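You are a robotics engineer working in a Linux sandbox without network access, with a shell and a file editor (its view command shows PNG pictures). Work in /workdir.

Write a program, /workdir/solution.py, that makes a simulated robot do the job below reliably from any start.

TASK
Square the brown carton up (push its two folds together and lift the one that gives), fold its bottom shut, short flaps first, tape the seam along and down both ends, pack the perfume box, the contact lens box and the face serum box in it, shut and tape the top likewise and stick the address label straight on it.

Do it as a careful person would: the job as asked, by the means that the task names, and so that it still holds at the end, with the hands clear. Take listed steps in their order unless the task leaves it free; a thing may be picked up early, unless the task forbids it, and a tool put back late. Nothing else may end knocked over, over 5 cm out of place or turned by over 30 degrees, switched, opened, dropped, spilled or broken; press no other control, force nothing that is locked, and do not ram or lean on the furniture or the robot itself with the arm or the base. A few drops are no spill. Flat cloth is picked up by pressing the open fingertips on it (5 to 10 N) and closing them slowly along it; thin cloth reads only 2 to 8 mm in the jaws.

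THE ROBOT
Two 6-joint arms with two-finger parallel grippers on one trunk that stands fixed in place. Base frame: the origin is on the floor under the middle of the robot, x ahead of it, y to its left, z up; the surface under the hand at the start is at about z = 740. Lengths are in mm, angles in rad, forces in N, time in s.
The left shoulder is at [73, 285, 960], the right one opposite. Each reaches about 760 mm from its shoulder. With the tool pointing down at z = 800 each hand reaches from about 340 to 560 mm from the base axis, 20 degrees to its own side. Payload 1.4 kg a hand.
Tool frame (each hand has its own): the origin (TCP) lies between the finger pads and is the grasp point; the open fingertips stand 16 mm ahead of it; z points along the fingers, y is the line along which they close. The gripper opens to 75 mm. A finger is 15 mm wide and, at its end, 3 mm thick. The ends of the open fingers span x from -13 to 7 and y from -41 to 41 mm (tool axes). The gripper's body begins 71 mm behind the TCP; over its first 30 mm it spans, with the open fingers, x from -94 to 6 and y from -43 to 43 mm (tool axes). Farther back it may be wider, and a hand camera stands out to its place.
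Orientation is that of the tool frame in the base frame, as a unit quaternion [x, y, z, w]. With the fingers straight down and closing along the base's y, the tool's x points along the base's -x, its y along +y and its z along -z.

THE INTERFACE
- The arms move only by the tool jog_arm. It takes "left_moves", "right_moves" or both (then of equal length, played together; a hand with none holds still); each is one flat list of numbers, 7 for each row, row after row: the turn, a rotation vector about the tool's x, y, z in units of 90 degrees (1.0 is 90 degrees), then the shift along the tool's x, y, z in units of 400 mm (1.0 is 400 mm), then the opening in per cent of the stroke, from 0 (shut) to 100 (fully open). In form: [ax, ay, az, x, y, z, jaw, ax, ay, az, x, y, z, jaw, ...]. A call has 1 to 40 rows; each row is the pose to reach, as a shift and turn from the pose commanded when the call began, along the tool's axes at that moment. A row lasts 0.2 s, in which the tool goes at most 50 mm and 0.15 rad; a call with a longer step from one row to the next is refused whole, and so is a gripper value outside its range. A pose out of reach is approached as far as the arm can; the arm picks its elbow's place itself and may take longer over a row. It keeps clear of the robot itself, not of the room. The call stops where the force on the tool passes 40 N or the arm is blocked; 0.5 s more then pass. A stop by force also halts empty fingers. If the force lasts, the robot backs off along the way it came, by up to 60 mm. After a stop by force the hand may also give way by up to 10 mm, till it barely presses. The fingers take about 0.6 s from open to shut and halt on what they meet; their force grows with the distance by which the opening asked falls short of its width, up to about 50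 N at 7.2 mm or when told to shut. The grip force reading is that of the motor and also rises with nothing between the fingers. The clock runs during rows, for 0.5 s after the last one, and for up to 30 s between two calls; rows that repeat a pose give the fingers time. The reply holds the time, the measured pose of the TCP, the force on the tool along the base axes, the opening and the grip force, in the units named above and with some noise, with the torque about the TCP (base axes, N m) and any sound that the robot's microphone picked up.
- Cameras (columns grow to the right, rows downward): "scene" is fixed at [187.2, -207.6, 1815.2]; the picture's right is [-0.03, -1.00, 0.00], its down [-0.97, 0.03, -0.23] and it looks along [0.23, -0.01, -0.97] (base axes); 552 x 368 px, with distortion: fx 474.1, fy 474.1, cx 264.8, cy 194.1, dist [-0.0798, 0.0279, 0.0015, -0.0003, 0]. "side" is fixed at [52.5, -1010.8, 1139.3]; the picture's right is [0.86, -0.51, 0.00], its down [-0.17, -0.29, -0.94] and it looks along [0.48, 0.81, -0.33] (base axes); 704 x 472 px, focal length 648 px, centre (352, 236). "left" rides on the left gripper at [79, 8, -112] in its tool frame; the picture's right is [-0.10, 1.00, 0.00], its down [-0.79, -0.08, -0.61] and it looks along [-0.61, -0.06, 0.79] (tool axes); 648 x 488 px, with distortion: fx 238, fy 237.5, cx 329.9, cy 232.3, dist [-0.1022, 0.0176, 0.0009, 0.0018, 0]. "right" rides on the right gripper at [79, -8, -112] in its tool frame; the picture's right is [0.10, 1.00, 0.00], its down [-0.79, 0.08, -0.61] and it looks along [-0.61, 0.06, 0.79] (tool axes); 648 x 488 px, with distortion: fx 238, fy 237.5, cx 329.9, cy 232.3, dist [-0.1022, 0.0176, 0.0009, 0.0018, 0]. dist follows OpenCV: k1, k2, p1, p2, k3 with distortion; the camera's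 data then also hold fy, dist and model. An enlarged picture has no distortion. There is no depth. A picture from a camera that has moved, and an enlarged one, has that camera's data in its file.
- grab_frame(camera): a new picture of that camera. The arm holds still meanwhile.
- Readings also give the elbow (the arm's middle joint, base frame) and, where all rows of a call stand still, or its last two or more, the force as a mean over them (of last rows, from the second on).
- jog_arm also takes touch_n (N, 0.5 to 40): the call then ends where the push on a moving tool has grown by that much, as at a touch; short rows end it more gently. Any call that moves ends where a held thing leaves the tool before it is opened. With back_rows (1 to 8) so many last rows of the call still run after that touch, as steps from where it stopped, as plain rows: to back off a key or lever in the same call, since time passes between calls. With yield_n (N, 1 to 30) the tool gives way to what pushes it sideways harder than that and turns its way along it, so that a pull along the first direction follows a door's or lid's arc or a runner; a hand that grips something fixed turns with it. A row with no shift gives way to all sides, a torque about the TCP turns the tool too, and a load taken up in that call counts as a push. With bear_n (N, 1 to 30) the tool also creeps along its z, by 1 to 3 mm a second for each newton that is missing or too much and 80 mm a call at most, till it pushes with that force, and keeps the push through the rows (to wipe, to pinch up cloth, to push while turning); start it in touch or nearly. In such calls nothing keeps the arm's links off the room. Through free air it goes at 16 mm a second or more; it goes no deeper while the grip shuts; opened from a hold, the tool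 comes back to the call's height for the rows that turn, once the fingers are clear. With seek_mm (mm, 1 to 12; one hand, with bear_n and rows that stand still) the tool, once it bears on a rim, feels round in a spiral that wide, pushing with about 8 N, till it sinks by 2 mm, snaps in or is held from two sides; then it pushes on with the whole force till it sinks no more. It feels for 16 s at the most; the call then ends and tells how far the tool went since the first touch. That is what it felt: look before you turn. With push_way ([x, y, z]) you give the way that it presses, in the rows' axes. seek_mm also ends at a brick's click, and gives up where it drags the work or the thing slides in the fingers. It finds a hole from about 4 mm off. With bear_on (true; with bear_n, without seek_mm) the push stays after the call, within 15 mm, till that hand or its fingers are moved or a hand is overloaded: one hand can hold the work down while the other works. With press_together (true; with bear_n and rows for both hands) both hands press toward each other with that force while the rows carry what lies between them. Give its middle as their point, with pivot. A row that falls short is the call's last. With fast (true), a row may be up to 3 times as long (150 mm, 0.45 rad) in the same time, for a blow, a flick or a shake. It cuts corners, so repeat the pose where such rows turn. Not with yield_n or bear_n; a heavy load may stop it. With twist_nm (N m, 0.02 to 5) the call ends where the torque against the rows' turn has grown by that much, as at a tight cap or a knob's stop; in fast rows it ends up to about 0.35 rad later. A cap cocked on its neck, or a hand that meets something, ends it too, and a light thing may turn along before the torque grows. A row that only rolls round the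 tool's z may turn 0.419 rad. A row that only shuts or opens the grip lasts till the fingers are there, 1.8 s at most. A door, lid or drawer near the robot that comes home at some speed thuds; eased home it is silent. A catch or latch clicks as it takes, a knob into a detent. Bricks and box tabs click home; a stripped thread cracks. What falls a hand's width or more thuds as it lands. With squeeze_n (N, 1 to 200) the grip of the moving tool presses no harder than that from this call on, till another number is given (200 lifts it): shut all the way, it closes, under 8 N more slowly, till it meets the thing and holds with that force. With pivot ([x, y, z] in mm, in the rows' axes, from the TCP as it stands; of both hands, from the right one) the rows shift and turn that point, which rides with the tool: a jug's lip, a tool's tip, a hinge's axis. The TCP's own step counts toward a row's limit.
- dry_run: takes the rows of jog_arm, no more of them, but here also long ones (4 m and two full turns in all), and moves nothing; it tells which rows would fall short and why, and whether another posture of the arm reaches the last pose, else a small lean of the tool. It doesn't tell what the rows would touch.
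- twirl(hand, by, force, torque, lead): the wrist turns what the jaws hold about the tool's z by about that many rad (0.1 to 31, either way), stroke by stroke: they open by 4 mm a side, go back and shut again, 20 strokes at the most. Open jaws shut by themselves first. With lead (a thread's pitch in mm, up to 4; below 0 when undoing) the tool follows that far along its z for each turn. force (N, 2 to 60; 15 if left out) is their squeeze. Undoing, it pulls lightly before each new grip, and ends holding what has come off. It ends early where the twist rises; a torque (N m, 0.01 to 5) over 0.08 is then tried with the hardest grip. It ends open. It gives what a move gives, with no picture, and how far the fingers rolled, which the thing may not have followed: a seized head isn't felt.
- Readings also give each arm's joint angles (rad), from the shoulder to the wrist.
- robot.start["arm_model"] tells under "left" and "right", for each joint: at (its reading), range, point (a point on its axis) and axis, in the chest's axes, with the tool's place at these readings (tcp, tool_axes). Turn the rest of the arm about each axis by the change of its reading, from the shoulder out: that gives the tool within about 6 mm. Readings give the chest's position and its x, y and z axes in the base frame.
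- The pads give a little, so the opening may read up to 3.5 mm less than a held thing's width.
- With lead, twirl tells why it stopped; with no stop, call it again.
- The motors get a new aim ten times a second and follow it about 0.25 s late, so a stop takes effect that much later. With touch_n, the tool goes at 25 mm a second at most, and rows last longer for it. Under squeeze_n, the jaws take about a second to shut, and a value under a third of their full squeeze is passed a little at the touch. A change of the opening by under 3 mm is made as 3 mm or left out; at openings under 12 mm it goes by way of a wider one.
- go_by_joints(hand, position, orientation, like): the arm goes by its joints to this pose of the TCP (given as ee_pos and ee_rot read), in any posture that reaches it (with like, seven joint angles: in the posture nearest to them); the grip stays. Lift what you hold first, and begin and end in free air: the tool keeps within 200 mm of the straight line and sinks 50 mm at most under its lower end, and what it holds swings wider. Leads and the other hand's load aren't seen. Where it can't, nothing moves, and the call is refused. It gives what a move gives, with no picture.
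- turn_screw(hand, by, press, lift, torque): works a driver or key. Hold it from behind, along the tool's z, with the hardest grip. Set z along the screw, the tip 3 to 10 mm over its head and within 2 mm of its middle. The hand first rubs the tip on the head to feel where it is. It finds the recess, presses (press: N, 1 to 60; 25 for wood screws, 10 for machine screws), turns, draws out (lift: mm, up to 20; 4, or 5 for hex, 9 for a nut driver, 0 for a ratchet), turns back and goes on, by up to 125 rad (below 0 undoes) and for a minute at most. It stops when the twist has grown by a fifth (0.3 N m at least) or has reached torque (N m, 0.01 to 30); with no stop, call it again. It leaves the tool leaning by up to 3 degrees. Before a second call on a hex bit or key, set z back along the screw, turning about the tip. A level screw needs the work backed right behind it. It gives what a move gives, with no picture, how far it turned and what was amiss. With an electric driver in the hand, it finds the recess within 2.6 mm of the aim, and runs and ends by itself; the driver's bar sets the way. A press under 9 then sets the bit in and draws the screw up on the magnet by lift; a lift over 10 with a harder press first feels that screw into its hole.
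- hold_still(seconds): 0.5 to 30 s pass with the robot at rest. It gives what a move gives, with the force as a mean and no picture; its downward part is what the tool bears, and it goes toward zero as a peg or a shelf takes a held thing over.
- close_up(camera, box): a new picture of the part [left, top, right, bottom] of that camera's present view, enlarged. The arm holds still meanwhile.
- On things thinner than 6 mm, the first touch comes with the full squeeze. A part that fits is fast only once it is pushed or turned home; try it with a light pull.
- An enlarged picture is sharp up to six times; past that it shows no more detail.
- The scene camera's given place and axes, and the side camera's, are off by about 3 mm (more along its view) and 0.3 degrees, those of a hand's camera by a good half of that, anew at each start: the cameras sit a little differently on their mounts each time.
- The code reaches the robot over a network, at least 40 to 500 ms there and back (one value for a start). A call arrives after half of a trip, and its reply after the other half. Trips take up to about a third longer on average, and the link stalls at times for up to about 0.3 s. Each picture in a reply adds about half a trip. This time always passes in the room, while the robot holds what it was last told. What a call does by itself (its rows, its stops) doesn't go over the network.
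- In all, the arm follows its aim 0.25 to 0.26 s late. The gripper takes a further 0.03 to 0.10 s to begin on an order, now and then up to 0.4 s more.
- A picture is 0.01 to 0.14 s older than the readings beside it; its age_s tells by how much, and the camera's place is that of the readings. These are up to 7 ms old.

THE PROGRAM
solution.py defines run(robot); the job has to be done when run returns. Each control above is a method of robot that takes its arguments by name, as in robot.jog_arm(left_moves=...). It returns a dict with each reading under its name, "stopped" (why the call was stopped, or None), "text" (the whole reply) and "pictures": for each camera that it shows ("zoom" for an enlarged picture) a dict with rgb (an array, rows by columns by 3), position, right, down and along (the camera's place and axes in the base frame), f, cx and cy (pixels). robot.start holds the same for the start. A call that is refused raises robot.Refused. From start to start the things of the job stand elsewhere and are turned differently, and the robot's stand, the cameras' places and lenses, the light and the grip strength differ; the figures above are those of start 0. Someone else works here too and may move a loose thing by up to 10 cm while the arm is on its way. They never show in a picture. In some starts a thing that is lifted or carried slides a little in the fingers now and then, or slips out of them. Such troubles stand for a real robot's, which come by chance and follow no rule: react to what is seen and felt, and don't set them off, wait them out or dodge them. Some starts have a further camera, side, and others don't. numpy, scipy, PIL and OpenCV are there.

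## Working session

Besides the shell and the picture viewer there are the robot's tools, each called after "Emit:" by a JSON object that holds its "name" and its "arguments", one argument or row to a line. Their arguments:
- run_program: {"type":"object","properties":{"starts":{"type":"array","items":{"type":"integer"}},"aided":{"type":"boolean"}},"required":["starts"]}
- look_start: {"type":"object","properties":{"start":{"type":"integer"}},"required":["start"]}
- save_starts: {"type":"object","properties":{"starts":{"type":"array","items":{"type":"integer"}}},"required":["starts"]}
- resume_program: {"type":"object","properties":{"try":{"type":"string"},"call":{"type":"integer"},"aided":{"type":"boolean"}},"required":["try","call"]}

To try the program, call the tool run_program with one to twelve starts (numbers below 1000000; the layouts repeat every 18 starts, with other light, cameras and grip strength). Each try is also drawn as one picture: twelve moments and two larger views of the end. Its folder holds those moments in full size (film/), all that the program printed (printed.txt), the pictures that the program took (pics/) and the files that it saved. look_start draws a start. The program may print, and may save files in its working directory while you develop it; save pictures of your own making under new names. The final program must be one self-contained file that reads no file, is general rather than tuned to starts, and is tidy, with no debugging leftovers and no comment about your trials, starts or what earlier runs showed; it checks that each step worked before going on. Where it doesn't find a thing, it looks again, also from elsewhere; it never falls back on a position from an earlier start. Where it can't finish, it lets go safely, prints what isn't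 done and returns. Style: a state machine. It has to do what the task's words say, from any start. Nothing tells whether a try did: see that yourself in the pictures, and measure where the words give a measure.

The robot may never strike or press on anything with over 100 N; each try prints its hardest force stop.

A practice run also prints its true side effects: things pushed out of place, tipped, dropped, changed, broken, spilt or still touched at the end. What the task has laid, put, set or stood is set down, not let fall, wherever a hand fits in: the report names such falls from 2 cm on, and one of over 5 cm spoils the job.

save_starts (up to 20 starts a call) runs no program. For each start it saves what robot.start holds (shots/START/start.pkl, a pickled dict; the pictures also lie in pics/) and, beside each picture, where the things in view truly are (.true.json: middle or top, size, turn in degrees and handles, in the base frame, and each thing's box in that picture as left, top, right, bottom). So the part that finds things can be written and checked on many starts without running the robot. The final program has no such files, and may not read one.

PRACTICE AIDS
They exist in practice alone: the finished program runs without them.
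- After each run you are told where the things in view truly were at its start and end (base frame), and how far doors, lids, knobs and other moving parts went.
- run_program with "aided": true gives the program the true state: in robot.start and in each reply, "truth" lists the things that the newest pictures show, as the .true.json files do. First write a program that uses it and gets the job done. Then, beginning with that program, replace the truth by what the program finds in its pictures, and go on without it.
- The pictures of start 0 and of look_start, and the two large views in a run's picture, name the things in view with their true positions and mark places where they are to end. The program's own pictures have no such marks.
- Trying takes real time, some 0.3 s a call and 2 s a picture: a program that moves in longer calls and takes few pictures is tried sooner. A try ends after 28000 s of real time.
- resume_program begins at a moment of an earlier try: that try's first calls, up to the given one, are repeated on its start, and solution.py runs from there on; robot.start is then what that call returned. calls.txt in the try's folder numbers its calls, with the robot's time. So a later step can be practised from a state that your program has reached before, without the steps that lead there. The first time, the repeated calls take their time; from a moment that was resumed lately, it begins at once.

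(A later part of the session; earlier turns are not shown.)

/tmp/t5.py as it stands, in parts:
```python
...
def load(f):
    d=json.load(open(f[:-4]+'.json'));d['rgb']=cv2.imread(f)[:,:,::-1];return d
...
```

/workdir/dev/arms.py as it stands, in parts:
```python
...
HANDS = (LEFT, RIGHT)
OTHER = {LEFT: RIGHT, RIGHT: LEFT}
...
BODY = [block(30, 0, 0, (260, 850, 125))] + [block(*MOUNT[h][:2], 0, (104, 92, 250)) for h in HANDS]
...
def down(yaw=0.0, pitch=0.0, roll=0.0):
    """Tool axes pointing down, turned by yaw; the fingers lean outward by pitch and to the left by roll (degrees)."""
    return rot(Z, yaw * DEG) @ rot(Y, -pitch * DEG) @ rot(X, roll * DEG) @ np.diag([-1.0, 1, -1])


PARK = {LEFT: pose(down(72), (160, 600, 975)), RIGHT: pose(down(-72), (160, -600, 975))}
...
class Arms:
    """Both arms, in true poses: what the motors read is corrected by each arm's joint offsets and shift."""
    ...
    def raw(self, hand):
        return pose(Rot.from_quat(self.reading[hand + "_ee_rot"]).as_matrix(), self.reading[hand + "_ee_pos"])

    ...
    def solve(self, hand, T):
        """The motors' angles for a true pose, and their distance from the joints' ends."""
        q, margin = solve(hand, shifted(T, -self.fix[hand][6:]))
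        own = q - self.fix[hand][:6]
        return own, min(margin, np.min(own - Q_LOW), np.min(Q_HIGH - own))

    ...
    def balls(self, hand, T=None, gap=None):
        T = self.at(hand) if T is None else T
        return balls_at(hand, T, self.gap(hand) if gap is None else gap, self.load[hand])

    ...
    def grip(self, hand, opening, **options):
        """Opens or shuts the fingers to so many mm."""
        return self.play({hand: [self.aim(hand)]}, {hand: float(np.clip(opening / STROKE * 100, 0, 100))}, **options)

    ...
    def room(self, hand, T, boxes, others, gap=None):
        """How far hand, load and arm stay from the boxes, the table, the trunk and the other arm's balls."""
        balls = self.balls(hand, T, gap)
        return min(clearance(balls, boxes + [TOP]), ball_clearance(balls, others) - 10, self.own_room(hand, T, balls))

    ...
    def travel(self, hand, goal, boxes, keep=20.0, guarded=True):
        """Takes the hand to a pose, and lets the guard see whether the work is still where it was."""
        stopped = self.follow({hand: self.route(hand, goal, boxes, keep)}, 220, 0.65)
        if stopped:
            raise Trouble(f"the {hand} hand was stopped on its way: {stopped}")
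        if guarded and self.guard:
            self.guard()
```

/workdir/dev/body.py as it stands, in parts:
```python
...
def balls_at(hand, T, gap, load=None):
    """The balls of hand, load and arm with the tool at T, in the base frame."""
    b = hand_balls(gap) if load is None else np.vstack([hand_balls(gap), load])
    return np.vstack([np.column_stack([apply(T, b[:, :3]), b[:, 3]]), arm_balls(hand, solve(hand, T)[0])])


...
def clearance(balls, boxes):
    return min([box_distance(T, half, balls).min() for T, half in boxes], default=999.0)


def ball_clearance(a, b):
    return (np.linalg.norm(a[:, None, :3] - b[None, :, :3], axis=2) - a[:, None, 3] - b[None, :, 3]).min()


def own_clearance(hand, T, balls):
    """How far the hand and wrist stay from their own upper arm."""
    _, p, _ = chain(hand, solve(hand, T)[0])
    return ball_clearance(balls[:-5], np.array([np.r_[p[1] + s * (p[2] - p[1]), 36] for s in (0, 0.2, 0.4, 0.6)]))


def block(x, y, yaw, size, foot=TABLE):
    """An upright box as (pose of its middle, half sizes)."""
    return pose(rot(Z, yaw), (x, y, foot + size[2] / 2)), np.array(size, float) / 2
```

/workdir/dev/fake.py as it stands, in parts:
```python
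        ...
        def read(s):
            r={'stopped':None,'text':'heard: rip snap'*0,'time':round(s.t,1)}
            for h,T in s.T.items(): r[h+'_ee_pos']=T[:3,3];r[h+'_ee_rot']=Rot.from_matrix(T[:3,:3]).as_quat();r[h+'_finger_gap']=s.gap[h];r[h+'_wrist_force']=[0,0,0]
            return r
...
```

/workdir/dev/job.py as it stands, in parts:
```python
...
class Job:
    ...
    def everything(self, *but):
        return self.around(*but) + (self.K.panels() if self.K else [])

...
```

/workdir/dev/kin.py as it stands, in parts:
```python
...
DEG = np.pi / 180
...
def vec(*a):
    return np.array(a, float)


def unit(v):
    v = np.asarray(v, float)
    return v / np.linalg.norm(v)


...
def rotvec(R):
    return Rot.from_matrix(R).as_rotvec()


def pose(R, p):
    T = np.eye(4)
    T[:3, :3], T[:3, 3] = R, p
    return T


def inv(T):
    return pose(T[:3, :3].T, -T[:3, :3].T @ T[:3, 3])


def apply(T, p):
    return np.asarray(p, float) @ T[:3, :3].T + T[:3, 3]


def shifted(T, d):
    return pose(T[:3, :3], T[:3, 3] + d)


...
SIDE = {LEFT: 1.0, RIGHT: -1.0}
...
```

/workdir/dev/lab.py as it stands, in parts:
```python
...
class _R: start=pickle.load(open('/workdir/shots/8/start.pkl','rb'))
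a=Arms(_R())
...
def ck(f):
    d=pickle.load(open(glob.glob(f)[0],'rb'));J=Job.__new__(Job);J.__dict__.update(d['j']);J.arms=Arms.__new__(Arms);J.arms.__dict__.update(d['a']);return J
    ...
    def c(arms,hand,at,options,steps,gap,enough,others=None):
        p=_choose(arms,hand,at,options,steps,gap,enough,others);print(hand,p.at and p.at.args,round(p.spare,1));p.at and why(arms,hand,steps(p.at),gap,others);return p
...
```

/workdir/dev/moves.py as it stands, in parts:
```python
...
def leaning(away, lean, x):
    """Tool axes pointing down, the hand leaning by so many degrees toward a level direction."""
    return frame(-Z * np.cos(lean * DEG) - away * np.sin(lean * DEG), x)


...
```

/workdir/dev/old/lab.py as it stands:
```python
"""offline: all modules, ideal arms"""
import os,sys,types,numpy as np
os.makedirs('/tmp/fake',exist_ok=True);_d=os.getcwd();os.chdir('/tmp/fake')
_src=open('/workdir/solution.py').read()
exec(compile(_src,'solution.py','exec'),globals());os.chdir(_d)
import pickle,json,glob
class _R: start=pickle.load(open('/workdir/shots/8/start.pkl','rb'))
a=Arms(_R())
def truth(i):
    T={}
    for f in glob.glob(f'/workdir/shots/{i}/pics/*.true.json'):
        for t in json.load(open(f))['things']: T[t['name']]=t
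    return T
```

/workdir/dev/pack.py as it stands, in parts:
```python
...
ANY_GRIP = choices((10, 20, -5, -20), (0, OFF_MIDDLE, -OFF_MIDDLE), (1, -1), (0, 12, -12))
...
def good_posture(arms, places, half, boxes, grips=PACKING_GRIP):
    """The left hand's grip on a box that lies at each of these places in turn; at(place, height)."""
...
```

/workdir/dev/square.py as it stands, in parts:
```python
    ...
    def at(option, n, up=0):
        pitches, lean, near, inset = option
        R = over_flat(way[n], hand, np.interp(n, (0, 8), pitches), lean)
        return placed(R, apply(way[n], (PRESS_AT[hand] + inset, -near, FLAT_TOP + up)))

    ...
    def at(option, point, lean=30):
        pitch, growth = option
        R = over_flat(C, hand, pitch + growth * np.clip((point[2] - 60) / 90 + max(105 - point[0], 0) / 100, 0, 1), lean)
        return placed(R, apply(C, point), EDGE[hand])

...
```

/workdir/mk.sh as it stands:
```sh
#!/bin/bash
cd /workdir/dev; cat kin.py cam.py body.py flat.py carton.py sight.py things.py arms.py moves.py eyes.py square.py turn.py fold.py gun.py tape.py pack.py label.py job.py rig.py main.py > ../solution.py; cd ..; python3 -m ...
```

```bash
cd /workdir; python3 - <<'E'
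import cv2,numpy as np,glob
fs=[f for s in (41,42,47,40) for f in sorted(glob.glob(f'runs/083_start{s}/v*trouble.png'))[:2]]
print(fs)
ims=[cv2.resize(cv2.imread(f),(400,330),interpolation=cv2.INTER_AREA) for f in fs]
ims+=[np.zeros_like(ims[0])]*(-len(ims)%4)
cv2.imwrite('/tmp/a.png',np.vstack([np.hstack(ims[i:i+4]) for i in range(0,len(ims),4)]))
E
cat > /tmp/x.py <<'E'
exec(open('/workdir/dev/lab.py').read())
for s,n,name,S in ((47,49,'perfume box',(330,170)),(40,49,'perfume box',(440,260)),(41,49,'perfume box',(330,305)),(42,49,'contact lens box',(330,215))):
    f=sorted(glob.glob(f'/workdir/runs/083_start{s}/clear_table_*.ck'),key=lambda f:int(f.split('_')[-1][:-3]))
    J=ck(f[0]);B,half=J.goods[name]
    print(s,[(y,round(p.spare),p.at.args[0]) for y in (0,180,30,210,-30,150,60,240,90,270,-60,120) for p in [good_posture(J.arms,[B,block(*S,y*DEG+1e-9,2*half)[0]],half,J.everything(name),ANY_GRIP)] if p.spare>0])
E
python3 /tmp/x.py; sed -n 50,60p runs/083_start41/calls.txt
```

```text
['runs/083_start41/v001_trouble.png', 'runs/083_start41/v002_trouble.png', 'runs/083_start42/v001_trouble.png', 'runs/083_start42/v002_trouble.png', 'runs/083_start47/v001_trouble.png', 'runs/083_start47/v002_trouble.png', 'runs/083_start40/v001_trouble.png', 'runs/083_start40/v002_trouble.png']
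47 [(180, 8, (10, 30.0, 1, 0)), (30, 8, (20, 0, 1, -12)), (210, 8, (10, 30.0, 1, 0)), (150, 8, (10, 30.0, 1, 0)), (60, 8, (10, 30.0, 1, 0)), (240, 8, (10, 30.0, 1, 0)), (90, 8, (10, 30.0, 1, 0)), (270, 8, (10, 30.0, 1, 0)), (120, 8, (10, 30.0, 1, 0))]
40 [(180, 8, (10, 30.0, 1, 12)), (30, 6, (20, -30.0, -1, 12)), (210, 8, (10, 0, 1, 12)), (150, 8, (-20, 0, 1, 0)), (60, 8, (10, 30.0, 1, -12)), (240, 8, (10, 0, 1, 0)), (90, 8, (-20, 0, 1, 0)), (270, 8, (10, 0, 1, 0)), (-60, 8, (20, -30.0, 1, 0)), (120, 8, (-20, 0, 1, 0))]
41 [(180, 8, (-20, 0, 1, 0)), (210, 8, (-20, 0, 1, 0)), (150, 8, (-20, 0, 1, 0)), (240, 8, (-20, 0, 1, 0)), (90, 8, (-20, 0, 1, 0)), (270, 8, (-20, 0, 1, 0)), (120, 8, (-20, 0, 1, 0))]
42 [(180, 8, (10, 30.0, 1, 0)), (30, 4, (10, -30.0, -1, 12)), (210, 8, (10, 30.0, 1, 0)), (-30, 1, (20, 0, -1, 12)), (150, 8, (10, 30.0, 1, 0)), (60, 8, (10, 30.0, 1, 0)), (240, 8, (10, 0, 1, -12)), (90, 8, (10, 30.0, 1, 0)), (270, 8, (10, 30.0, 1, 0)), (-60, 1, (20, 0, -1, 12)), (120, 8, (10, 30.0, 1, 0))]
50 69.0 s grab_frame
51 70.2 s jog_arm
52 74.7 s jog_arm
53 74.9 s grab_frame
54 77.1 s jog_arm
55 78.1 s jog_arm
56 83.1 s jog_arm
57 83.3 s close_up
58 83.5 s close_up
59 85.7 s jog_arm
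60 86.6 s jog_arm
```

View /tmp/a.png

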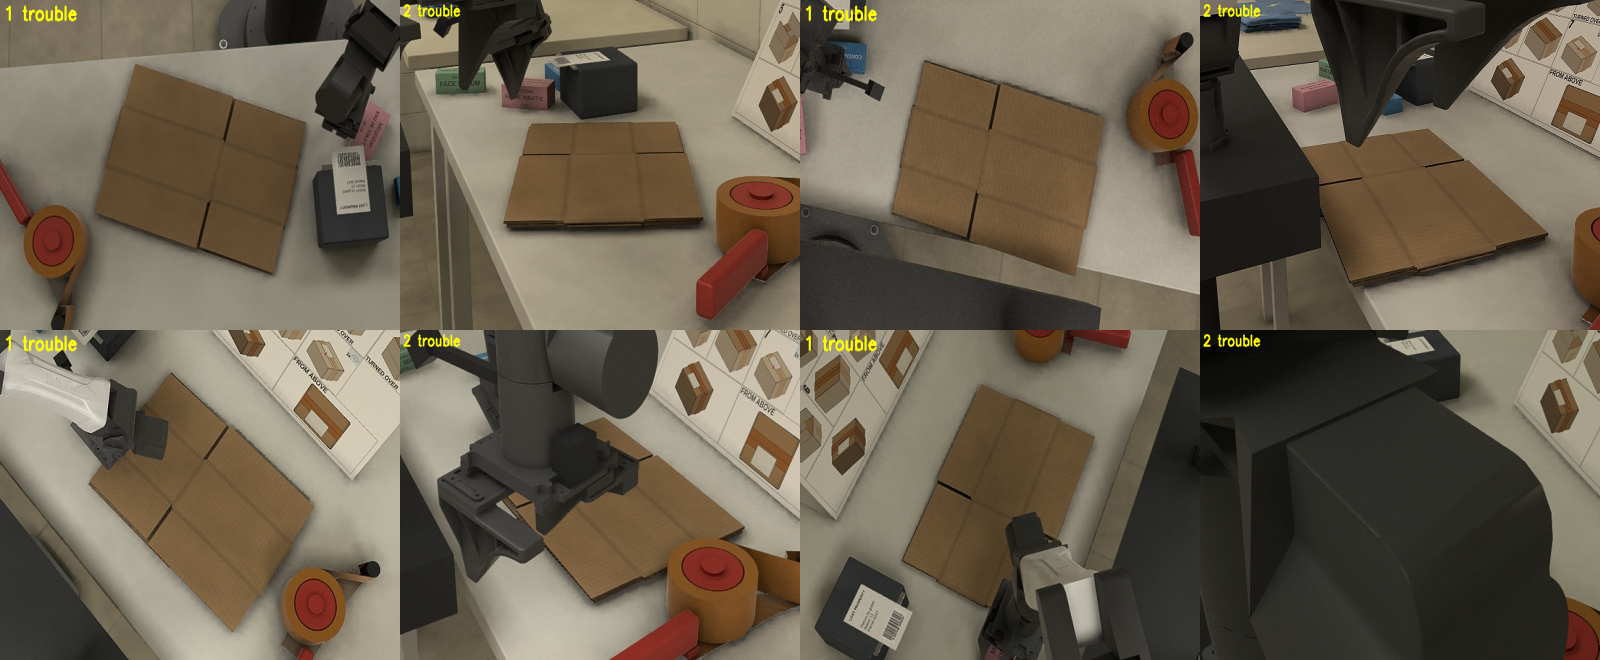

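```bash
cd /workdir; for s in 38 41 42 45 46 43 53; do echo "== $s"; grep "TEXT\|^!!" runs/083_start$s/log.txt | cut -c1-260 | head -14; done
```

```text
== 38
   TEXT[209] right hand out of reach, approached as far as the arm can: row 2 (row 2: the arm would meet the other arm; short by 24.0 mm and 0.0 rad)
!! fold_shorts an arm fell short of its way ['fold_shorts', 'fold_short', 'travel', 'follow', 'play'] 212
!! turn_over no room to carry the carton ['carry', 'need'] 430
   TEXT[434] left hand out of reach, approached as far as the arm can: row 5 (row 5: the arm would meet the robot's body; short by 10.0 mm and 0.0 rad)
   TEXT[434] the left forearm leant on something, up to 4 N
!! turn_over no room to carry the carton ['carry', 'need'] 446
!! turn_over no room to carry the carton ['carry', 'need'] 457
!! turn_over no room to carry the carton ['carry', 'need'] 468
!! turn_over no room to carry the carton ['carry', 'need'] 479
!! turn_over no room to carry the carton ['carry', 'need'] 490
!! turn_over no room to carry the carton ['carry', 'need'] 501
!! turn_over I didn't manage to turn the carton over ['attempt'] 512
== 41
   TEXT[55] stopped in row 1 (left hand): the force on the tool passed its limit at 58 N (the readings are from after the stop); the commanded pose is now the measured one
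!! clear_table the fingers missed the perfume box ['put_aside', 'take', 'pick'] 56
   TEXT[107] left hand out of reach, approached as far as the arm can: row 2 (row 2: the arm would meet the robot's body; short by 10.0 mm and 0.035 rad)
!! lay_ready an arm fell short of its way ['slide', 'follow', 'play'] 107
   TEXT[113] left hand out of reach, approached as far as the arm can: row 26 (row 26: joint 4 at its end (1 is at the shoulder); short by 42.0 mm and 0.07 rad)
== 42
   TEXT[55] stopped in row 1 (left hand): the force on the tool passed its limit at 41 N (the readings are from after the stop); the commanded pose is now the measured one
!! clear_table the fingers missed the contact lens box ['put_aside', 'take', 'pick'] 56
   TEXT[166] right hand out of reach, approached as far as the arm can: row 2 (row 2: the arm would meet the other arm; short by 5.0 mm and 0.0 rad)
   TEXT[167] left hand out of reach, approached as far as the arm can: row 1 (row 1: the arm would meet the other arm; short by 3.0 mm and 0.052 rad)
!! fold_shorts an arm fell short of its way ['fold_shorts', 'fold_short', 'travel', 'follow', 'play'] 169
!! pack the carton has been moved ['put_in', 'travel', 'guard'] 487
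   TEXT[544] stopped in row 4 (right hand): the force on the tool passed its limit at 56 N (the readings are from after the stop); the commanded pose is now the measured one
   TEXT[546] stopped in row 4 (right hand): the force on the tool passed its limit at 49 N (the readings are from after the stop); the commanded pose is now the measured one
   TEXT[598] stopped in row 2 (left hand): the force on the tool passed its limit at 42 N (the readings are from after the stop); the commanded pose is now the measured one
   TEXT[599] stopped in row 7 (left hand): the force on the tool passed its limit at 41 N (the readings are from after the stop); the commanded pose is now the measured one
   TEXT[600] stopped in row 7 (left hand): the force on the tool passed its limit at 42 N (the readings are from after the stop); the commanded pose is now the measured one
   TEXT[603] stopped in row 4 (left hand): the force on the tool passed its limit at 45 N (the readings are from after the stop); the commanded pose is now the measured one
   TEXT[607] stopped in row 8 (left hand): the held thing left the tool; the commanded pose is now the measured one
!! fold_longs the left hand was stopped on its way: stopped in row 8 (left hand): the held thing left the tool; the commanded pose is now the measured one ['see', 'see', 'park', 'travel'] 607
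== 45
   TEXT[202] right hand out of reach, approached as far as the arm can: row 2 (row 2: the arm would meet the other arm; short by 22.0 mm and 0.0 rad)
   TEXT[203] left hand out of reach, approached as far as the arm can: row 1 (row 1: the arm would meet the other arm; short by 3.0 mm and 0.052 rad)
!! fold_shorts an arm fell short of its way ['fold_shorts', 'fold_short', 'travel', 'follow', 'play'] 205
   TEXT[395] right hand out of reach, approached as far as the arm can: row 7 (row 7: the arm would meet the robot's body; short by 6.0 mm and 0.017 rad)
!! pack the carton didn't get to its place ['bring'] 499
!! pack the carton didn't get to its place ['bring'] 557
!! pack no room to take the carton by a flap ['bring', 'carry_by_flap', 'need'] 580
!! pack no room to take the carton by a flap ['bring', 'carry_by_flap', 'need'] 592
!! pack no room to take the carton by a flap ['bring', 'carry_by_flap', 'need'] 604
!! pack I didn't manage to pack the face serum box ['attempt'] 616
== 46
   TEXT[345] right hand out of reach, approached as far as the arm can: row 10 (row 10: the arm would meet the robot's body; short by 3.0 mm and 0.017 rad)
   TEXT[694] right hand out of reach, approached as far as the arm can: row 8 (row 8: the arm would meet the robot's body; short by 5.0 mm and 0.017 rad)
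== 43
   TEXT[718] the left forearm leant on something, up to 5 N
   TEXT[720] the left forearm leant on something, up to 5 N
== 53
   TEXT[227] right hand out of reach, approached as far as the arm can: row 2 (row 2: the arm would meet the other arm; short by 35.0 mm and 0.0 rad)
   TEXT[228] left hand out of reach, approached as far as the arm can: row 1 (row 1: the arm would meet the other arm; short by 2.0 mm and 0.052 rad)
!! fold_shorts an arm fell short of its way ['fold_shorts', 'fold_short', 'travel', 'follow', 'play'] 230
   TEXT[261] right hand out of reach, approached as far as the arm can: row 2 (row 2: the arm would meet the other arm; short by 13.0 mm and 0.0 rad)
   TEXT[262] left hand out of reach, approached as far as the arm can: row 1 (row 1: the arm would meet the other arm; short by 2.0 mm and 0.052 rad)
!! fold_shorts an arm fell short of its way ['fold_shorts', 'fold_short', 'travel', 'follow', 'play'] 264
   TEXT[488] left hand out of reach, approached as far as the arm can: row 4 (row 4: the arm would meet the robot's body; short by 12.0 mm and 0.035 rad)
   TEXT[488] the left forearm leant on something, up to 41 N
   TEXT[488] hardest press of base, trunk or arm so far: 39 N
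   TEXT[488] stopped in row 5 (left hand): the arm was blocked (forearm on the robot's body); the commanded pose is now the measured one
!! turn_over the left hand was stopped on its way: stopped in row 5 (left hand): the arm was blocked (forearm on the robot's body); the commanded pose is now the measured one ['carry', 'travel'] 488
   TEXT[489] left hand out of reach, approached as far as the arm can: row 3 (row 3: the arm would meet the robot's body; short by 11.0 mm and 0.0 rad)
   TEXT[489] the left forearm leant on something, up to 38 N
   TEXT[489] hardest press of base, trunk or arm so far: 39 N
```

```bash
cd /workdir; cat dev/turn.py dev/fold.py
```

```text
# ---------------------------------------------------------------- carrying the carton between the fingertips

TIP_CORNERS = np.array([(x, y, 16) for x in (-8, 5) for y in (-3, 3)], float)
CLAMP = 14.0


def on_end_wall(hand, point, yaw, lean, way, gap=0):
    """Shut fingertips at the hand's end of the carton, on the axis through a point."""
    far, left = rot(Z, yaw * DEG + 1e-9).T[:2]
    own = SIDE[hand] * left
    away = own * np.cos(way * DEG) - far * np.sin(way * DEG)
    R = leaning(away, lean, np.cross(Z, away) * SIDE[hand])
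    corner = TIP_CORNERS[np.argmax(TIP_CORNERS @ R.T @ (1e-3 * R[:, 0] - own))]
    return placed(R, point + own * (HALF[0] + gap), corner)


def clamping(arms, hand, T, yaw, force):
    return arms.exerting(hand, T, (TIP, -force * SIDE[hand] * rot(Z, yaw * DEG + 1e-9)[:, 1]))


def tumbled(K):
    """The carton with its near side turned up."""
    return K.set_down(turned(K.T, K.left, np.pi / 2, K.middle))


def carry_way(K, N):
    """The carton's states on the way from K to N, and the point in it that the fingertips' axis goes through.

    To lay the carton down, that axis is near one long wall: the carton's own weight tips it while it is lifted,
    and it comes down on the arc round its lid's lower edge.
    """
    stations = [K.moved(*(K.middle + s * (N.middle - K.middle))[:2], K.yaw + s * (N.yaw - K.yaw)) for s in (0, 0.5, 1)]
    if K.lying == N.lying:
        return [K, *[M.copy(shifted(M.T, 20 * Z)) for M in stations], N], K.T[:3, :3].T @ (28 * Z)
    hub = K.T[:3, :3].T @ (-38 * K.far - 6 * Z)
    edge = N.middle - (WALL_HALF[0] + FLAP) * N.far - HALF[2] * Z
    landing = [N.copy(turned(N.T, N.left, 1e-9 - a * DEG, edge)) for a in (30, 20, 10, 0)]
    first, last = apply(K.T, hub) + 15 * K.far, apply(landing[0].T, hub) + 8 * Z
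    first[2] = last[2]
    hanging = [K.copy(placed(rot(M.left, tilt * DEG) @ M.T[:3, :3], first + s * (last - first), hub))
               for M, s, tilt in zip(stations, (0, 0.5, 1), (55, 80, 80))]
    return [K, *hanging, *landing], hub


def carry_posture(arms, K, N, hand, boxes):
    """at(station, gap) for carrying the carton from K to N."""
    way, hub = carry_way(K, N)

    def at(option, n, gap=0):
        return on_end_wall(hand, apply(way[n].T, hub), way[n].yaw, *option, gap)

    def steps(at):
        return ([(at(n, 22), boxes + way[n].panels(), []) for n in (0, -1)]
                + [(at(n), boxes, way[n].panels()) for n in (0, 2, -1)]
                + [(clamping(arms, hand, at(n), way[n].yaw, CLAMP), [], []) for n in (1, 3)])

    return choose(arms, hand, at, choices((42, 48, 36, 55, 62), (15, 0, 30, 45, -15)), steps, 0, 8)


def carry_spare(arms, K, N, boxes):
    room = min(carton_room(M, boxes) for M in carry_way(K, N)[0][1:])
    return min(room - 3, *(carry_posture(arms, K, N, h, boxes).spare - 2 for h in HANDS))


def carry(arms, K, N, boxes):
    """Lifts the carton between the two hands and sets it down as N."""
    way, _ = carry_way(K, N)
    at = {h: need(carry_posture(arms, K, N, h, boxes), "carry the carton") for h in HANDS}

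    def go(stations, force, speed, gap=0):
        arms.follow({h: [clamping(arms, h, at[h](n, gap), way[n].yaw, force) for n in stations] for h in HANDS}, speed, 0.4)
        note("carry", stations, force, *[arms.miss(h, at[h](stations[-1], gap)) @ rot(Z, way[stations[-1]].yaw * DEG + 1e-9) for h in HANDS])

    for hand in HANDS:
        arms.grip(hand, 0, squeeze_n=200)
        arms.travel(hand, at[hand](0, 22), boxes + K.panels(), keep=12)
    go([0], 0, 40)
    go([0], CLAMP, 30)
    go([1], CLAMP, 30)
    go([2, 3], CLAMP, 70)
    go(range(4, len(way)), CLAMP, 40)
    go([-1], 0, 40)
    go([-1], 0, 50, 22)

# ---------------------------------------------------------------- standing the open carton up by a flap

HOOK_BEND = 22.0


def flap_way(K, N, pitch):
    """The carton's states, as (carton, bend of the pinched flap): tipped on its far edge by a finger, then carried."""
    if K.lying:
        end = -int(np.sign(K.T[:3, 1] @ K.far))
        crease, _, way, out = K.flap(-end, K.facing(-Z))
        edge = apply(K.T, crease + FLAP * way * (abs(way[1]) > 0.5) + BOARD / 2 * out)
        tilt = max(pitch - HOOK_BEND, 1)
        hooked = [(K.copy(turned(K.T, K.left, a * DEG + 1e-9, edge)), a - pitch) for a in (0, tilt / 2, tilt)]
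    else:
        hooked, tilt = [(K, 0)] * 3, 90
    way = []
    for s in (0.02, 0.12, 0.25, 0.4, 0.55, 0.7, 0.85, 1):
        M = K.set_down(blend(hooked[-1][0].T, N.T, s))
        way.append((M.copy(shifted(M.T, 9 * Z)), min(0, tilt + s * (90 - tilt) - pitch)))
    return hooked + way + [(N, 0)]


def flap_room(way, boxes):
    """The carton's room on such a way, less what it may stray from it once it has left its place."""
    late = [M for M, _ in way[6:11]]
    late += [A.copy(blend(A.T, B.T, 0.5)) for A, B in zip(late, late[1:]) if way[0][0].lying]
    return min(*(carton_room(M, boxes) - 3 for M, _ in way[2:6]), *(carton_room(M, boxes) - (16 if way[0][0].lying else 6) for M in late))


def flap_posture(arms, K, N, hand, boxes):
    """A pinch on a long flap that takes the carton from K to N; at(station, back)."""
    end, i = N.upper, N.facing(N.far if K.lying else -N.far)
    ways = {pitch: flap_way(K, N, pitch) for pitch in ((30, 40, 50) if K.lying else (0,))}
    rooms = {pitch: flap_room(way, boxes) for pitch, way in ways.items()}
    pitches = [pitch for pitch in ways if rooms[pitch] >= min(0, max(rooms.values()))]

    def at(option, n, back=0):
        pitch, lean, aside, flip = option
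        M, bend = ways[pitch][n]
        angle = K.flaps[end][i] + (bend * DEG if n > 2 else 0)
        crease, along, way, out = M.flap(end, i, angle)
        rim = crease + way * FLAP
        _, _, way, out = M.flap(end, i, K.flaps[end][i] + bend * DEG)
        own = along * np.sign(M.T[:3, :3] @ along @ K.left) * SIDE[hand]
        z = -way * np.cos(lean * DEG) - own * np.sin(lean * DEG)
        under = (20, 28, 28)[n] if n < 3 and K.lying else 0
        return M.T @ placed(frame(z, flip * own), rim + way * (back - 28) + own * aside + out * under)

    def steps(at):
        stations = [(0, 55)] + [(n, 0) for n in (0, 2, 4, 6, 8, 10, 11)] + [(11, 45)]
        return [(at(n, back), boxes, ways[at.args[0][0]][n][0].without((end, i))) for n, back in stations]

    if rooms[pitches[0]] < -10:
        return Posture(rooms[pitches[0]], None)
    found = choose(arms, hand, at, choices(pitches, (35, 45, 25, 55), (40, 55, 20), (1, -1)), steps, 50, 10)
    return Posture(min(found.spare, rooms[found.at.args[0][0]] + 4), found.at)


def flap_spare(arms, K, N, boxes):
    return max(flap_posture(arms, K, N, h, boxes).spare for h in HANDS) - 2


def carry_by_flap(arms, K, N, boxes):
    """Takes the open carton by a long flap and stands it down as N."""
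    postures = {h: flap_posture(arms, K, N, h, boxes) for h in HANDS}
    hand = max(HANDS, key=lambda h: postures[h].spare)
    at = need(postures[hand], "take the carton by a flap")
    note("by flap", hand, at.args[0], postures[hand].spare)
    arms.grip(hand, 60, squeeze_n=200)
    arms.travel(hand, at(0, 55), boxes + K.panels(), keep=10)
    arms.move(hand, at(0), at(1), at(2), speed=50)
    arms.grip(hand, 0, squeeze_n=30)
    if not 0.6 < arms.gap(hand) < 6:
        raise Trouble(f"the {hand} hand didn't get hold of the flap")
    if arms.move(hand, *[at(n) for n in range(3, 11)], speed=70, spin=0.4):
        raise Trouble("the carton left the hand or met something")
    note("carried", arms.miss(hand))
    back = np.zeros(3)
    if arms.miss(hand)[2] > 15:
        back = -35 * N.far
        arms.move(hand, shifted(at(10), 70 * Z), shifted(at(10), 70 * Z + back), shifted(at(10), back), speed=50)
    arms.move(hand, shifted(at(11), back), speed=25)
    note("down", arms.miss(hand), arms.force(hand))
    arms.grip(hand, 40, squeeze_n=200)
    arms.move(hand, shifted(at(11, 45), back), speed=60)

# ---------------------------------------------------------------- folding one end

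OVERFOLD, ROLLED, GABLE, HALF_SHUT = 150.0, 78.0, 45.0, 30.0


def hold_posture(arms, K, hand, boxes):
    """A pinch from above on the near long flap; at(bend, back)."""
    end, i = K.upper, K.facing(-K.far)

    def at(option, bend, back=0):
        lean, aside, flip = option
        crease, along, way, _ = K.flap(end, i, bend * DEG)
        own = along * np.sign(K.T[:3, :3] @ along @ K.left) * SIDE[hand]
        z = -way * np.cos(lean * DEG) - own * np.sin(lean * DEG)
        return K.T @ placed(frame(z, flip * own), crease + way * (FLAP - 32 + back) + own * aside)

    def steps(at):
        now = K.flaps[end][i] / DEG
        return [(at(*step), boxes, K.without((end, i))) for step in ((now, 50), (now, 0), (-17, 0))]

    return choose(arms, hand, at, choices((35, 45, 25, 55), (40, 55, 25), (1, -1)), steps, 40, 15)


def splay_posture(arms, K, boxes, others):
    """The right fingertips inside the far long flap; at(gap, radius)."""
    end, i = K.upper, K.facing(K.far)

    def at(option, gap, radius=55):
        lean, pitch, spin, aside = option
        crease, _, way, out = K.flap(end, i)
        R = rot(K.left, -pitch * DEG) @ leaning(-K.left, lean, -K.left) @ rot(Z, -spin * DEG)
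        return placed(R, apply(K.T, crease + way * radius - out * (BOARD / 2 + 2 + gap)) - K.left * aside, (-1.5, 0, 16))

    def steps(at):
        return [(at(30, 95), boxes + K.panels(), []), (at(20), boxes, K.without((end, i))),
                (at(-25), boxes, K.without((end, i))), (at(-70, 43), [], [])]

    options = choices((20, 10, 30), (25, 35, 15), (0, 20, -20, 40, -40), (20, 0, 35))
    return choose(arms, RIGHT, at, options, steps, 0, 12, others)


def short_posture(arms, K, hand, boxes, others):
    """Fingertips on a short flap, close to the held long one; at(bend, gap, inset)."""
    end, own = K.upper, SIDE[hand] * K.left
    i, near = K.facing(own), K.facing(-K.far)
    square = K.copy()
    square.skew = np.pi / 2
    square.T = shifted(K.T, K.T[:3, :3] @ (K.wall(near)[0] - square.wall(near)[0]))

    def at(option, bend, gap=0, inset=9):
        first, last, pitch, spin = option
        crease, _, way, out = square.flap(end, i, bend * DEG)
        lean = np.interp(bend, (0, 90, OVERFOLD), (first, last, 4))
        inset = np.interp(bend, (60, 120), (inset, 20))
        R = rot(K.left, -pitch * DEG) @ leaning(own, lean, -K.far) @ rot(Z, spin * DEG * SIDE[hand])
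        return placed(R, apply(square.T, crease + way * 55 + out * (BOARD / 2 + 1.5 + gap)) + K.far * (inset - WIDE / 2), (5, 0, 16))

    def steps(at):
        rest = square.without((end, i), (end, near), (0, near))
        return [(at(0, 30, 20), boxes + K.panels(), [])] + [(at(b), boxes, rest) for b in np.linspace(0, OVERFOLD, 5)]

    return choose(arms, hand, at, choices((40, 30, 50), (25, 15, 30), (-3, -8, 0), (0, 8, -8)), steps, 0, 8, others)


def corner_posture(arms, K, i, boxes, goal=ROLLED):
    """The left hand's pinch on the corner of a long flap; at(bend, back, carton)."""
    end = K.upper

    def at(lean, bend, back=0, carton=K):
        crease, along, way, _ = K.flap(end, i, bend * DEG)
        own = along * np.sign(K.T[:3, :3] @ along @ K.left)
        R = frame(-way * np.cos(lean * DEG) - own * np.sin(lean * DEG), -way)
        return carton.T @ placed(R, crease + way * 56 + own * (FLAP_HALF[0] - 22), (0, 0, 10 + back))

    def steps(at):
        now, rest = K.flaps[end][i] / DEG, K.without((end, i))
        return ([(at(now, 45), boxes, rest), (at(GABLE, 45), boxes, rest)]
                + [(at(b), boxes, rest) for b in np.linspace(now, goal, 4)])

    return choose(arms, LEFT, at, (80, 72, 86, 64), steps, 4, 6)


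def shorts_spare(arms, K, boxes):
    """The least room that the hands have in folding the upper short flaps of a carton that stands there."""
    spare = []
    for hand in HANDS:
        hold = hold_posture(arms, K, hand, boxes)
        others = arms.balls(hand, hold.at(-5), 4)
        spare += [hold.spare - 8, short_posture(arms, K, OTHER[hand], boxes, others).spare - 4]
        if hand == LEFT:
            spare.append(splay_posture(arms, K, boxes, others).spare - 6)
        if min(spare) < -10:
            break
    return min(spare)


def longs_spare(arms, K, boxes):
    """The same for the long flaps that are still upright."""
    K, spare = K.copy(), np.inf
    for i in (K.facing(-K.far), K.facing(K.far)):
        if K.flaps[K.upper][i] < HALF_SHUT * DEG:
            spare = min(spare, corner_posture(arms, K, i, boxes).spare)
            K.flaps[K.upper][i] = GABLE * DEG
    return spare


def pinch(arms, hand, above, on, boxes, opening, squeeze):
    """Takes the board between the fingers."""
    arms.grip(hand, opening, squeeze_n=200)
    arms.travel(hand, above, boxes, keep=12)
    arms.move(hand, on, speed=70)
    arms.grip(hand, 0, squeeze_n=squeeze)
    note("pinch", hand, arms.gap(hand), arms.miss(hand))
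    if not 0.6 < arms.gap(hand) < 6:
        arms.grip(hand, opening, squeeze_n=200)
        arms.move(hand, above, speed=70)
        raise Trouble(f"the {hand} hand didn't get hold of the flap")


def splay(arms, K, hold, boxes):
    """Bends both long flaps outward, so that the short ones pass between them."""
    at = need(splay_posture(arms, K, boxes, arms.balls(LEFT)), "bend the far flap outward")
    arms.grip(RIGHT, 0, squeeze_n=200)
    arms.travel(RIGHT, at(30, 95), boxes + K.panels(), keep=10, guarded=False)
    arms.move(RIGHT, at(15), at(0), speed=60)
    push = [shifted(at(0), d * K.far - d * d / 400 * Z) for d in np.linspace(20, 70 if K.upper == BOTTOM else 58, 4)]
    arms.follow({RIGHT: push, LEFT: [hold(b) for b in (-8, -11, -14, -17)]}, speed=50)
    note("splayed", arms.miss(RIGHT), arms.miss(LEFT))
    arms.follow({RIGHT: push[2::-1] + [at(15), at(30, 95)], LEFT: [hold(b) for b in (-14, -11, -8, -5)]}, speed=70)
    K.flaps[K.upper][K.facing(K.far)] = -2 * DEG


def fold_short(arms, K, hand, boxes):
    """Pushes a short flap well into the carton and keeps it there, so that it springs back to about level."""
    at = need(short_posture(arms, K, hand, boxes, arms.balls(OTHER[hand])), "fold a short flap")
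    i = K.facing(SIDE[hand] * K.left)
    now = min(K.flaps[K.upper][i] / DEG, 70)
    arms.grip(hand, 0, squeeze_n=200)
    arms.travel(hand, at(now, 30, 20), boxes + K.panels(), keep=10, guarded=False)
    for first, last in ((now, 45), (max(now, 45), 90), (90, OVERFOLD)):
        if first < last:
            arms.move(hand, *[at(b) for b in np.linspace(first, last, 5)], speed=50)
            note("short", last, arms.miss(hand), arms.felt(hand, TIP))
    arms.rest(10)
    arms.move(hand, at(130), at(110), at(90), at(70), at(55, 25), speed=60)
    K.flaps[K.upper][i] = 87 * DEG


def fold_shorts(arms, K, hand, boxes):
    """One hand holds the carton by the near long flap while the other folds the short flap on its side."""
    end, near = K.upper, K.facing(-K.far)
    hold = need(hold_posture(arms, K, OTHER[hand], boxes), "hold the carton")
    now = K.flaps[end][near] / DEG
    pinch(arms, OTHER[hand], hold(now, 50), hold(now), boxes + K.panels(), 45, 30)
    arms.move(OTHER[hand], hold(-5), speed=40)
    K.flaps[end][near] = -5 * DEG
    try:
        if hand == RIGHT:
            splay(arms, K, hold, boxes)
        fold_short(arms, K, hand, boxes)
    finally:
        arms.move(OTHER[hand], hold(-2), speed=40)
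        arms.grip(OTHER[hand], 40, squeeze_n=200)
        arms.move(OTHER[hand], hold(-2, 50), speed=80)
        K.flaps[end][near] = -2 * DEG


def fold_long(arms, K, i, boxes):
    """Rolls a long flap down by its corner, so far that it stays half shut."""
    at = need(corner_posture(arms, K, i, boxes), "fold a long flap", -3)
    now = K.flaps[K.upper][i] / DEG
    pinch(arms, LEFT, at(now, 45), at(now), boxes + K.panels(), 30, 35)
    for bend in (12, 24, 36, 48, 60, 70, ROLLED, ROLLED):
        if bend > now:
            arms.press_through({LEFT: [at(bend)]})
            note("long", bend, arms.miss(LEFT), arms.miss(LEFT, at(bend)))
    arms.rest(8)
    arms.press_through({LEFT: [at(65), at(55), at(48)]})
    arms.move(LEFT, at(GABLE), speed=40)
    arms.grip(LEFT, 22, squeeze_n=200)
    arms.move(LEFT, at(GABLE, 45), speed=60)
    K.flaps[K.upper][i] = GABLE * DEG
```

```bash
cd /workdir; ls -d runs/08[012]*; awk '/^def versus/{f=1} f' runs/082_start*/solution.py | tail -n +5 | head -50; head -c 1500 runs/082_start*/log.txt; grep -h -m2 "stops so far" runs/0[0-4]*/log.txt runs/*/printed.txt 2>/dev/null | sort | uniq -c | sort -rn | head -5 | cut -c1-300; sed -n 1,75p dev/kin.py | grep -n "MOUNT\|def chain" -A0; awk '/^def chain/,/^def solve/' dev/kin.py; grep -n "^MOUNT\|^LINK\|^Q_" dev/kin.py
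```

```text
runs/080_start9
runs/081_start9
runs/082_start5
def run(robot):
    import re
    a=Arms(robot);rng=np.random.default_rng(1);n=0
    while n<70:
        hand=HANDS[n%2];R=down(rng.uniform(-110,110),rng.uniform(-30,60),rng.uniform(-45,45));y=rng.uniform(-330,200)*(1 if hand==RIGHT else -1);z=rng.uniform(765,900)
        way=[pose(R,(x,y,z)) for x in np.arange(400,100,-8)]
        if solve(hand,way[0])[1]<.1 or clearance(balls_at(hand,way[0],20),BODY+[TOP])<0: continue
        c=[clearance(balls_at(hand,T,20),BODY) for T in way];k=next((i for i,v in enumerate(c) if v<-15),None)
        if k is None or min(solve(hand,T)[1] for T in way[:k+1])<.05 or c[0]<50 or min(own_clearance(hand,T,balls_at(hand,T,20)) for T in way[:k+1])<20: continue
        if min(ball_clearance(balls_at(hand,T,20),a.balls(OTHER[hand])) for T in way[:k+1])<40: continue
        way=way[:k+1];n+=1
        rows=[float(v) for T in way for D in [inv(a.sent[hand])@T] for v in (*rotvec(D[:3,:3])/(np.pi/2),*D[:3,3]/400,27)]
        try: t=robot.dry_run(**{hand+'_moves':rows})['text']
        except robot.Refused as e: t=str(e)
        if n<3: log(t[:600])
        m=re.search(r"row (\d+): the arm would meet the robot's body",t)
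        i=int(m.group(1))-1 if m else k
        b=balls_at(hand,way[i],20);D=np.array([box_distance(*x,b) for x in BODY]);bi,j=np.unravel_index(D.argmin(),D.shape)
        log(hand[0],'hit' if m else 'none','c',round(c[i]),'box',bi,'ball',j,b[j].round())
left hand would fall short: row 13, 14 (row 13: the arm would meet the robot's body; short by 6.0 mm and 0.0 rad; no clear posture reaches the last pose from here; it does with the tool turned by [-0.175, 0.052, -0.192] rad about the base axes)
l hit c -12 box 0 ball 55 [171.  97. 794.  23.]
right hand would fall short: row 29, 30, 31, 32 (row 29: the arm would meet the robot's body; short by 4.0 mm and 0.0 rad; no clear posture reaches the last pose from here)
r hit c 5 box 0 ball 17 [ 167. -234.  790.    2.]
l hit c 12 box 0 ball 34 [173.  94. 887.  13.]
r hit c 11 box 0 ball 17 [ 173. -134.  849.    2.]
l hit c -6 box 0 ball 55 [177.  51. 844.  23.]
r hit c 19 box 0 ball 11 [ 188. -119.  871.    9.]
l hit c 16 box 0 ball 34 [184. -21. 881.  13.]
r hit c -10 box 2 ball 55 [ 125. -318.  897.   23.]
l hit c 16 box 0 ball 45 [189. 375. 870.  13.]
r hit c 10 box 0 ball 34 [ 173. -230.  884.   13.]
l none c -17 box 0 ball 55 [162. 244. 870.  23.]
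r hit c -2 box 0 ball 55 [181. -60. 795.  23.]
l hit c -6 box 0 ball 55 [ 74.  48. 882.  23.]
r hit c 1 box 0 ball 55 [  96. -210.  889.   23.]
l hit c 21 box 0 ball 34 [188.  94. 884.  13.]
r hit c 17 box 0 ball 45 [ 190. -217.  832.   13.]
l hit c 1 box 0 ball 0 [163.  56. 771.   2.]
r hit c -5 box 0 ball 55 [ 178. -336.  847.   23.]
l hit c 7 box 0 ball 34 [180.  89. 832.  13.]
r hit c 9 box 0 ball 22 [ 174. -178.  867.    6.]
l hit c -4 box 0 ball 55 [179.  51. 838.  23.]
r hit c 3 box 0 ball 22 [ 166. -125.  871.    6.]
l hit c -8       1    TEXT[149] stops so far: 1, the hardest at 44 N
      1    TEXT[148] stops so far: 1, the hardest at 44 N
      1    TEXT stops so far: 2, the hardest at 49 N
      1    TEXT stops so far: 1, the hardest at 44 N
      1    TEXT stops so far: 1, the hardest at 42 N
def chain(hand, q):
    """Tool pose, joint points and joint axes at the six joint angles q."""
    s = SIDE[hand]
    radial = vec(np.cos(q[0]), -s * np.sin(q[0]), 0)
    normal = vec(-radial[1], radial[0], 0)

    def way(a):
        return radial * np.sin(a) + Z * np.cos(a)

    p1 = MOUNT[hand] + SHOULDER * radial
    p2 = p1 + UPPER * way(q[1])
    p3 = p2 + FORE * way(q[1] + q[2] - BEND)
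    pitch = q[1] + q[2] + q[3]
    p4 = p3 + WRIST * way(pitch)
    back = way(pitch + np.pi / 2)
    z = way(pitch) * np.sin(q[4]) - s * normal * np.cos(q[4])
    side = vec(z[1] * back[2] - z[2] * back[1], z[2] * back[0] - z[0] * back[2], z[0] * back[1] - z[1] * back[0])
    x = back * np.cos(q[5]) - s * side * np.sin(q[5])
    y = side * np.cos(q[5]) + s * back * np.sin(q[5])
    T = pose(np.column_stack([x, y, z]), p4 + HAND * z + OFFSET * x)
    return T, np.array([MOUNT[hand], p1, p2, p3, p4, p4]), np.array([-s * Z, normal, normal, normal, -s * back, -s * z])


def solve(hand, T):
83:MOUNT = {LEFT: vec(60, 300, 960), RIGHT: vec(60, -300, 960)}
85:Q_LOW = vec(-2.583, -1.536, 0.035, -1.536, 0.035, -2.059)
86:Q_HIGH = vec(3.019, 2.059, 2.96, 1.536, 3.107, 2.059)
```

```bash
cd /workdir; cp dev/main.py /tmp/main_dev.py; cat > dev/main.py <<'E'
def run(robot):
    import re
    a=Arms(robot);seed=int(abs(robot.start['right_ee_pos'][0]*100+robot.start['left_ee_pos'][1]*10));rng=np.random.default_rng(seed);out=[];low=[block(500,0,0,(700,1600,80)),block(900,-210,0,(600,540,400))]
    def tool(hand):
        lean=rng.uniform(0,90);az=rng.uniform(-40,130)*DEG if rng.random()<.8 else rng.uniform(0,6.3)
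        away=vec(-np.sin(az),SIDE[hand]*np.cos(az),0)
        return leaning(away,lean,vec(*rng.normal(size=3)))
    def test(hand,way,gap,kind):
        rows=[float(v) for T in way for D in [inv(a.sent[hand])@T] for v in (*rotvec(D[:3,:3])/(np.pi/2),*D[:3,3]/400,gap/.75)]
        try: t=robot.dry_run(**{hand+'_moves':rows})['text']
        except robot.Refused as e: t='REFUSED '+str(e)
        out.append(dict(hand=hand,way=way,gap=gap,text=t,kind=kind,other=a.raw(OTHER[hand]),ogap=a.gap(OTHER[hand]),own=a.gap(hand)))
    def approach(hand,T,d,gap,dist):
        way=[shifted(T,s*d) for s in np.arange(0,380,7)];c=[]
        for P in way:
            if solve(hand,P)[1]<.04: return None
            b=balls_at(hand,P,gap);c.append(dist(b))
            if own_clearance(hand,P,b)<15 or len(c)==1 and c[0]<60: return None
            if c[-1]<-28: break
        else: return None
        return way[:len(c)][-39:]
    for h in HANDS: a.travel(h,PARK[h],low)
    for hand in HANDS:
        a.travel(hand,pose(down(0,20),(430,SIDE[hand]*60,940)),low)
        for gap in (0,45):
            a.grip(hand,gap);n=0;others=a.balls(OTHER[hand])
            while n<130:
                T=pose(tool(hand),(rng.uniform(300,480),-SIDE[hand]*rng.uniform(-400,260),rng.uniform(750,1020)))
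                way=approach(hand,T,unit(vec(-1,rng.uniform(-.5,.5),rng.uniform(-.9,.1))),gap,lambda b:clearance(b,BODY))
                if not way or ball_clearance(balls_at(hand,way[-1],gap),others)<50: continue
                b=balls_at(hand,way[-1],gap)
                if clearance(b[len(b)-8:],BODY)>clearance(b,BODY)+10 and rng.random()<.6: continue
                test(hand,way,gap,'body');n+=1
        a.travel(hand,PARK[hand],low)
    for hand in HANDS:
        o=OTHER[hand];a.travel(hand,pose(down(-SIDE[o]*40,10),(380,SIDE[hand]*420,960)),low);m=0
        while m<9:
            T=pose(tool(o),(rng.uniform(280,480),-SIDE[o]*rng.uniform(-150,200),rng.uniform(860,980)))
            if solve(o,T)[1]<.1 or a.room(o,T,low,a.balls(hand))<25: continue
            try: a.travel(o,T,low)
            except Trouble: continue
            m+=1;gap=rng.choice((0,0,45));a.grip(hand,gap);a.grip(o,rng.choice((0,0,45)));others=a.balls(o);n=k=0
            while n<26 and k<3000:
                k+=1;T=pose(tool(hand),others[0,:3]+vec(rng.uniform(-100,200),SIDE[hand]*rng.uniform(60,300),rng.uniform(-100,120)))
                aim=others[rng.choice([0,rng.integers(len(others)-5),rng.integers(34,len(others)-5)]),:3]+rng.normal(0,30,3)-apply(T,(rng.uniform(-40,40),0,rng.uniform(-130,0)))
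                way=approach(hand,T,unit(aim),gap,lambda b:ball_clearance(b,others))
                if way and min(clearance(balls_at(hand,P,gap),BODY) for P in (way[0],way[-1]))>40: test(hand,way,gap,'arm');n+=1
        for h in (o,hand): a.travel(h,PARK[h],low)
    pickle.dump(out,open('dry.pkl','wb'));print(len(out))
E
./mk.sh; cat > /tmp/x.py <<'E'
exec(open('/workdir/dev/lab.py').read())
import time
class F:
    class Refused(Exception): pass
    start=pickle.load(open('/workdir/shots/1/start.pkl','rb'));T={};gap={h:75 for h in HANDS}
    def dry_run(s,**k): return {'text':''}
    def jog_arm(s,**k):
        r={'stopped':None,'text':''}
        for h in HANDS:
            if h+'_moves' in k:
                q=np.reshape(k[h+'_moves'],(-1,7))[-1];s.T[h]=s.T[h]@pose(Rot.from_rotvec(q[:3]*np.pi/2).as_matrix(),q[3:6]*400);s.gap[h]=q[6]*.75
            r[h+'_ee_pos']=s.T[h][:3,3];r[h+'_ee_rot']=Rot.from_matrix(s.T[h][:3,:3]).as_quat();r[h+'_finger_gap']=s.gap[h]
        return r
f=F();f.T=dict(Arms(f).sent);os.chdir('/tmp/fake');t=time.time();run(f);print(time.time()-t)
E
timeout 550 python3 /tmp/x.py
```

```text
988
40.49491286277771
```

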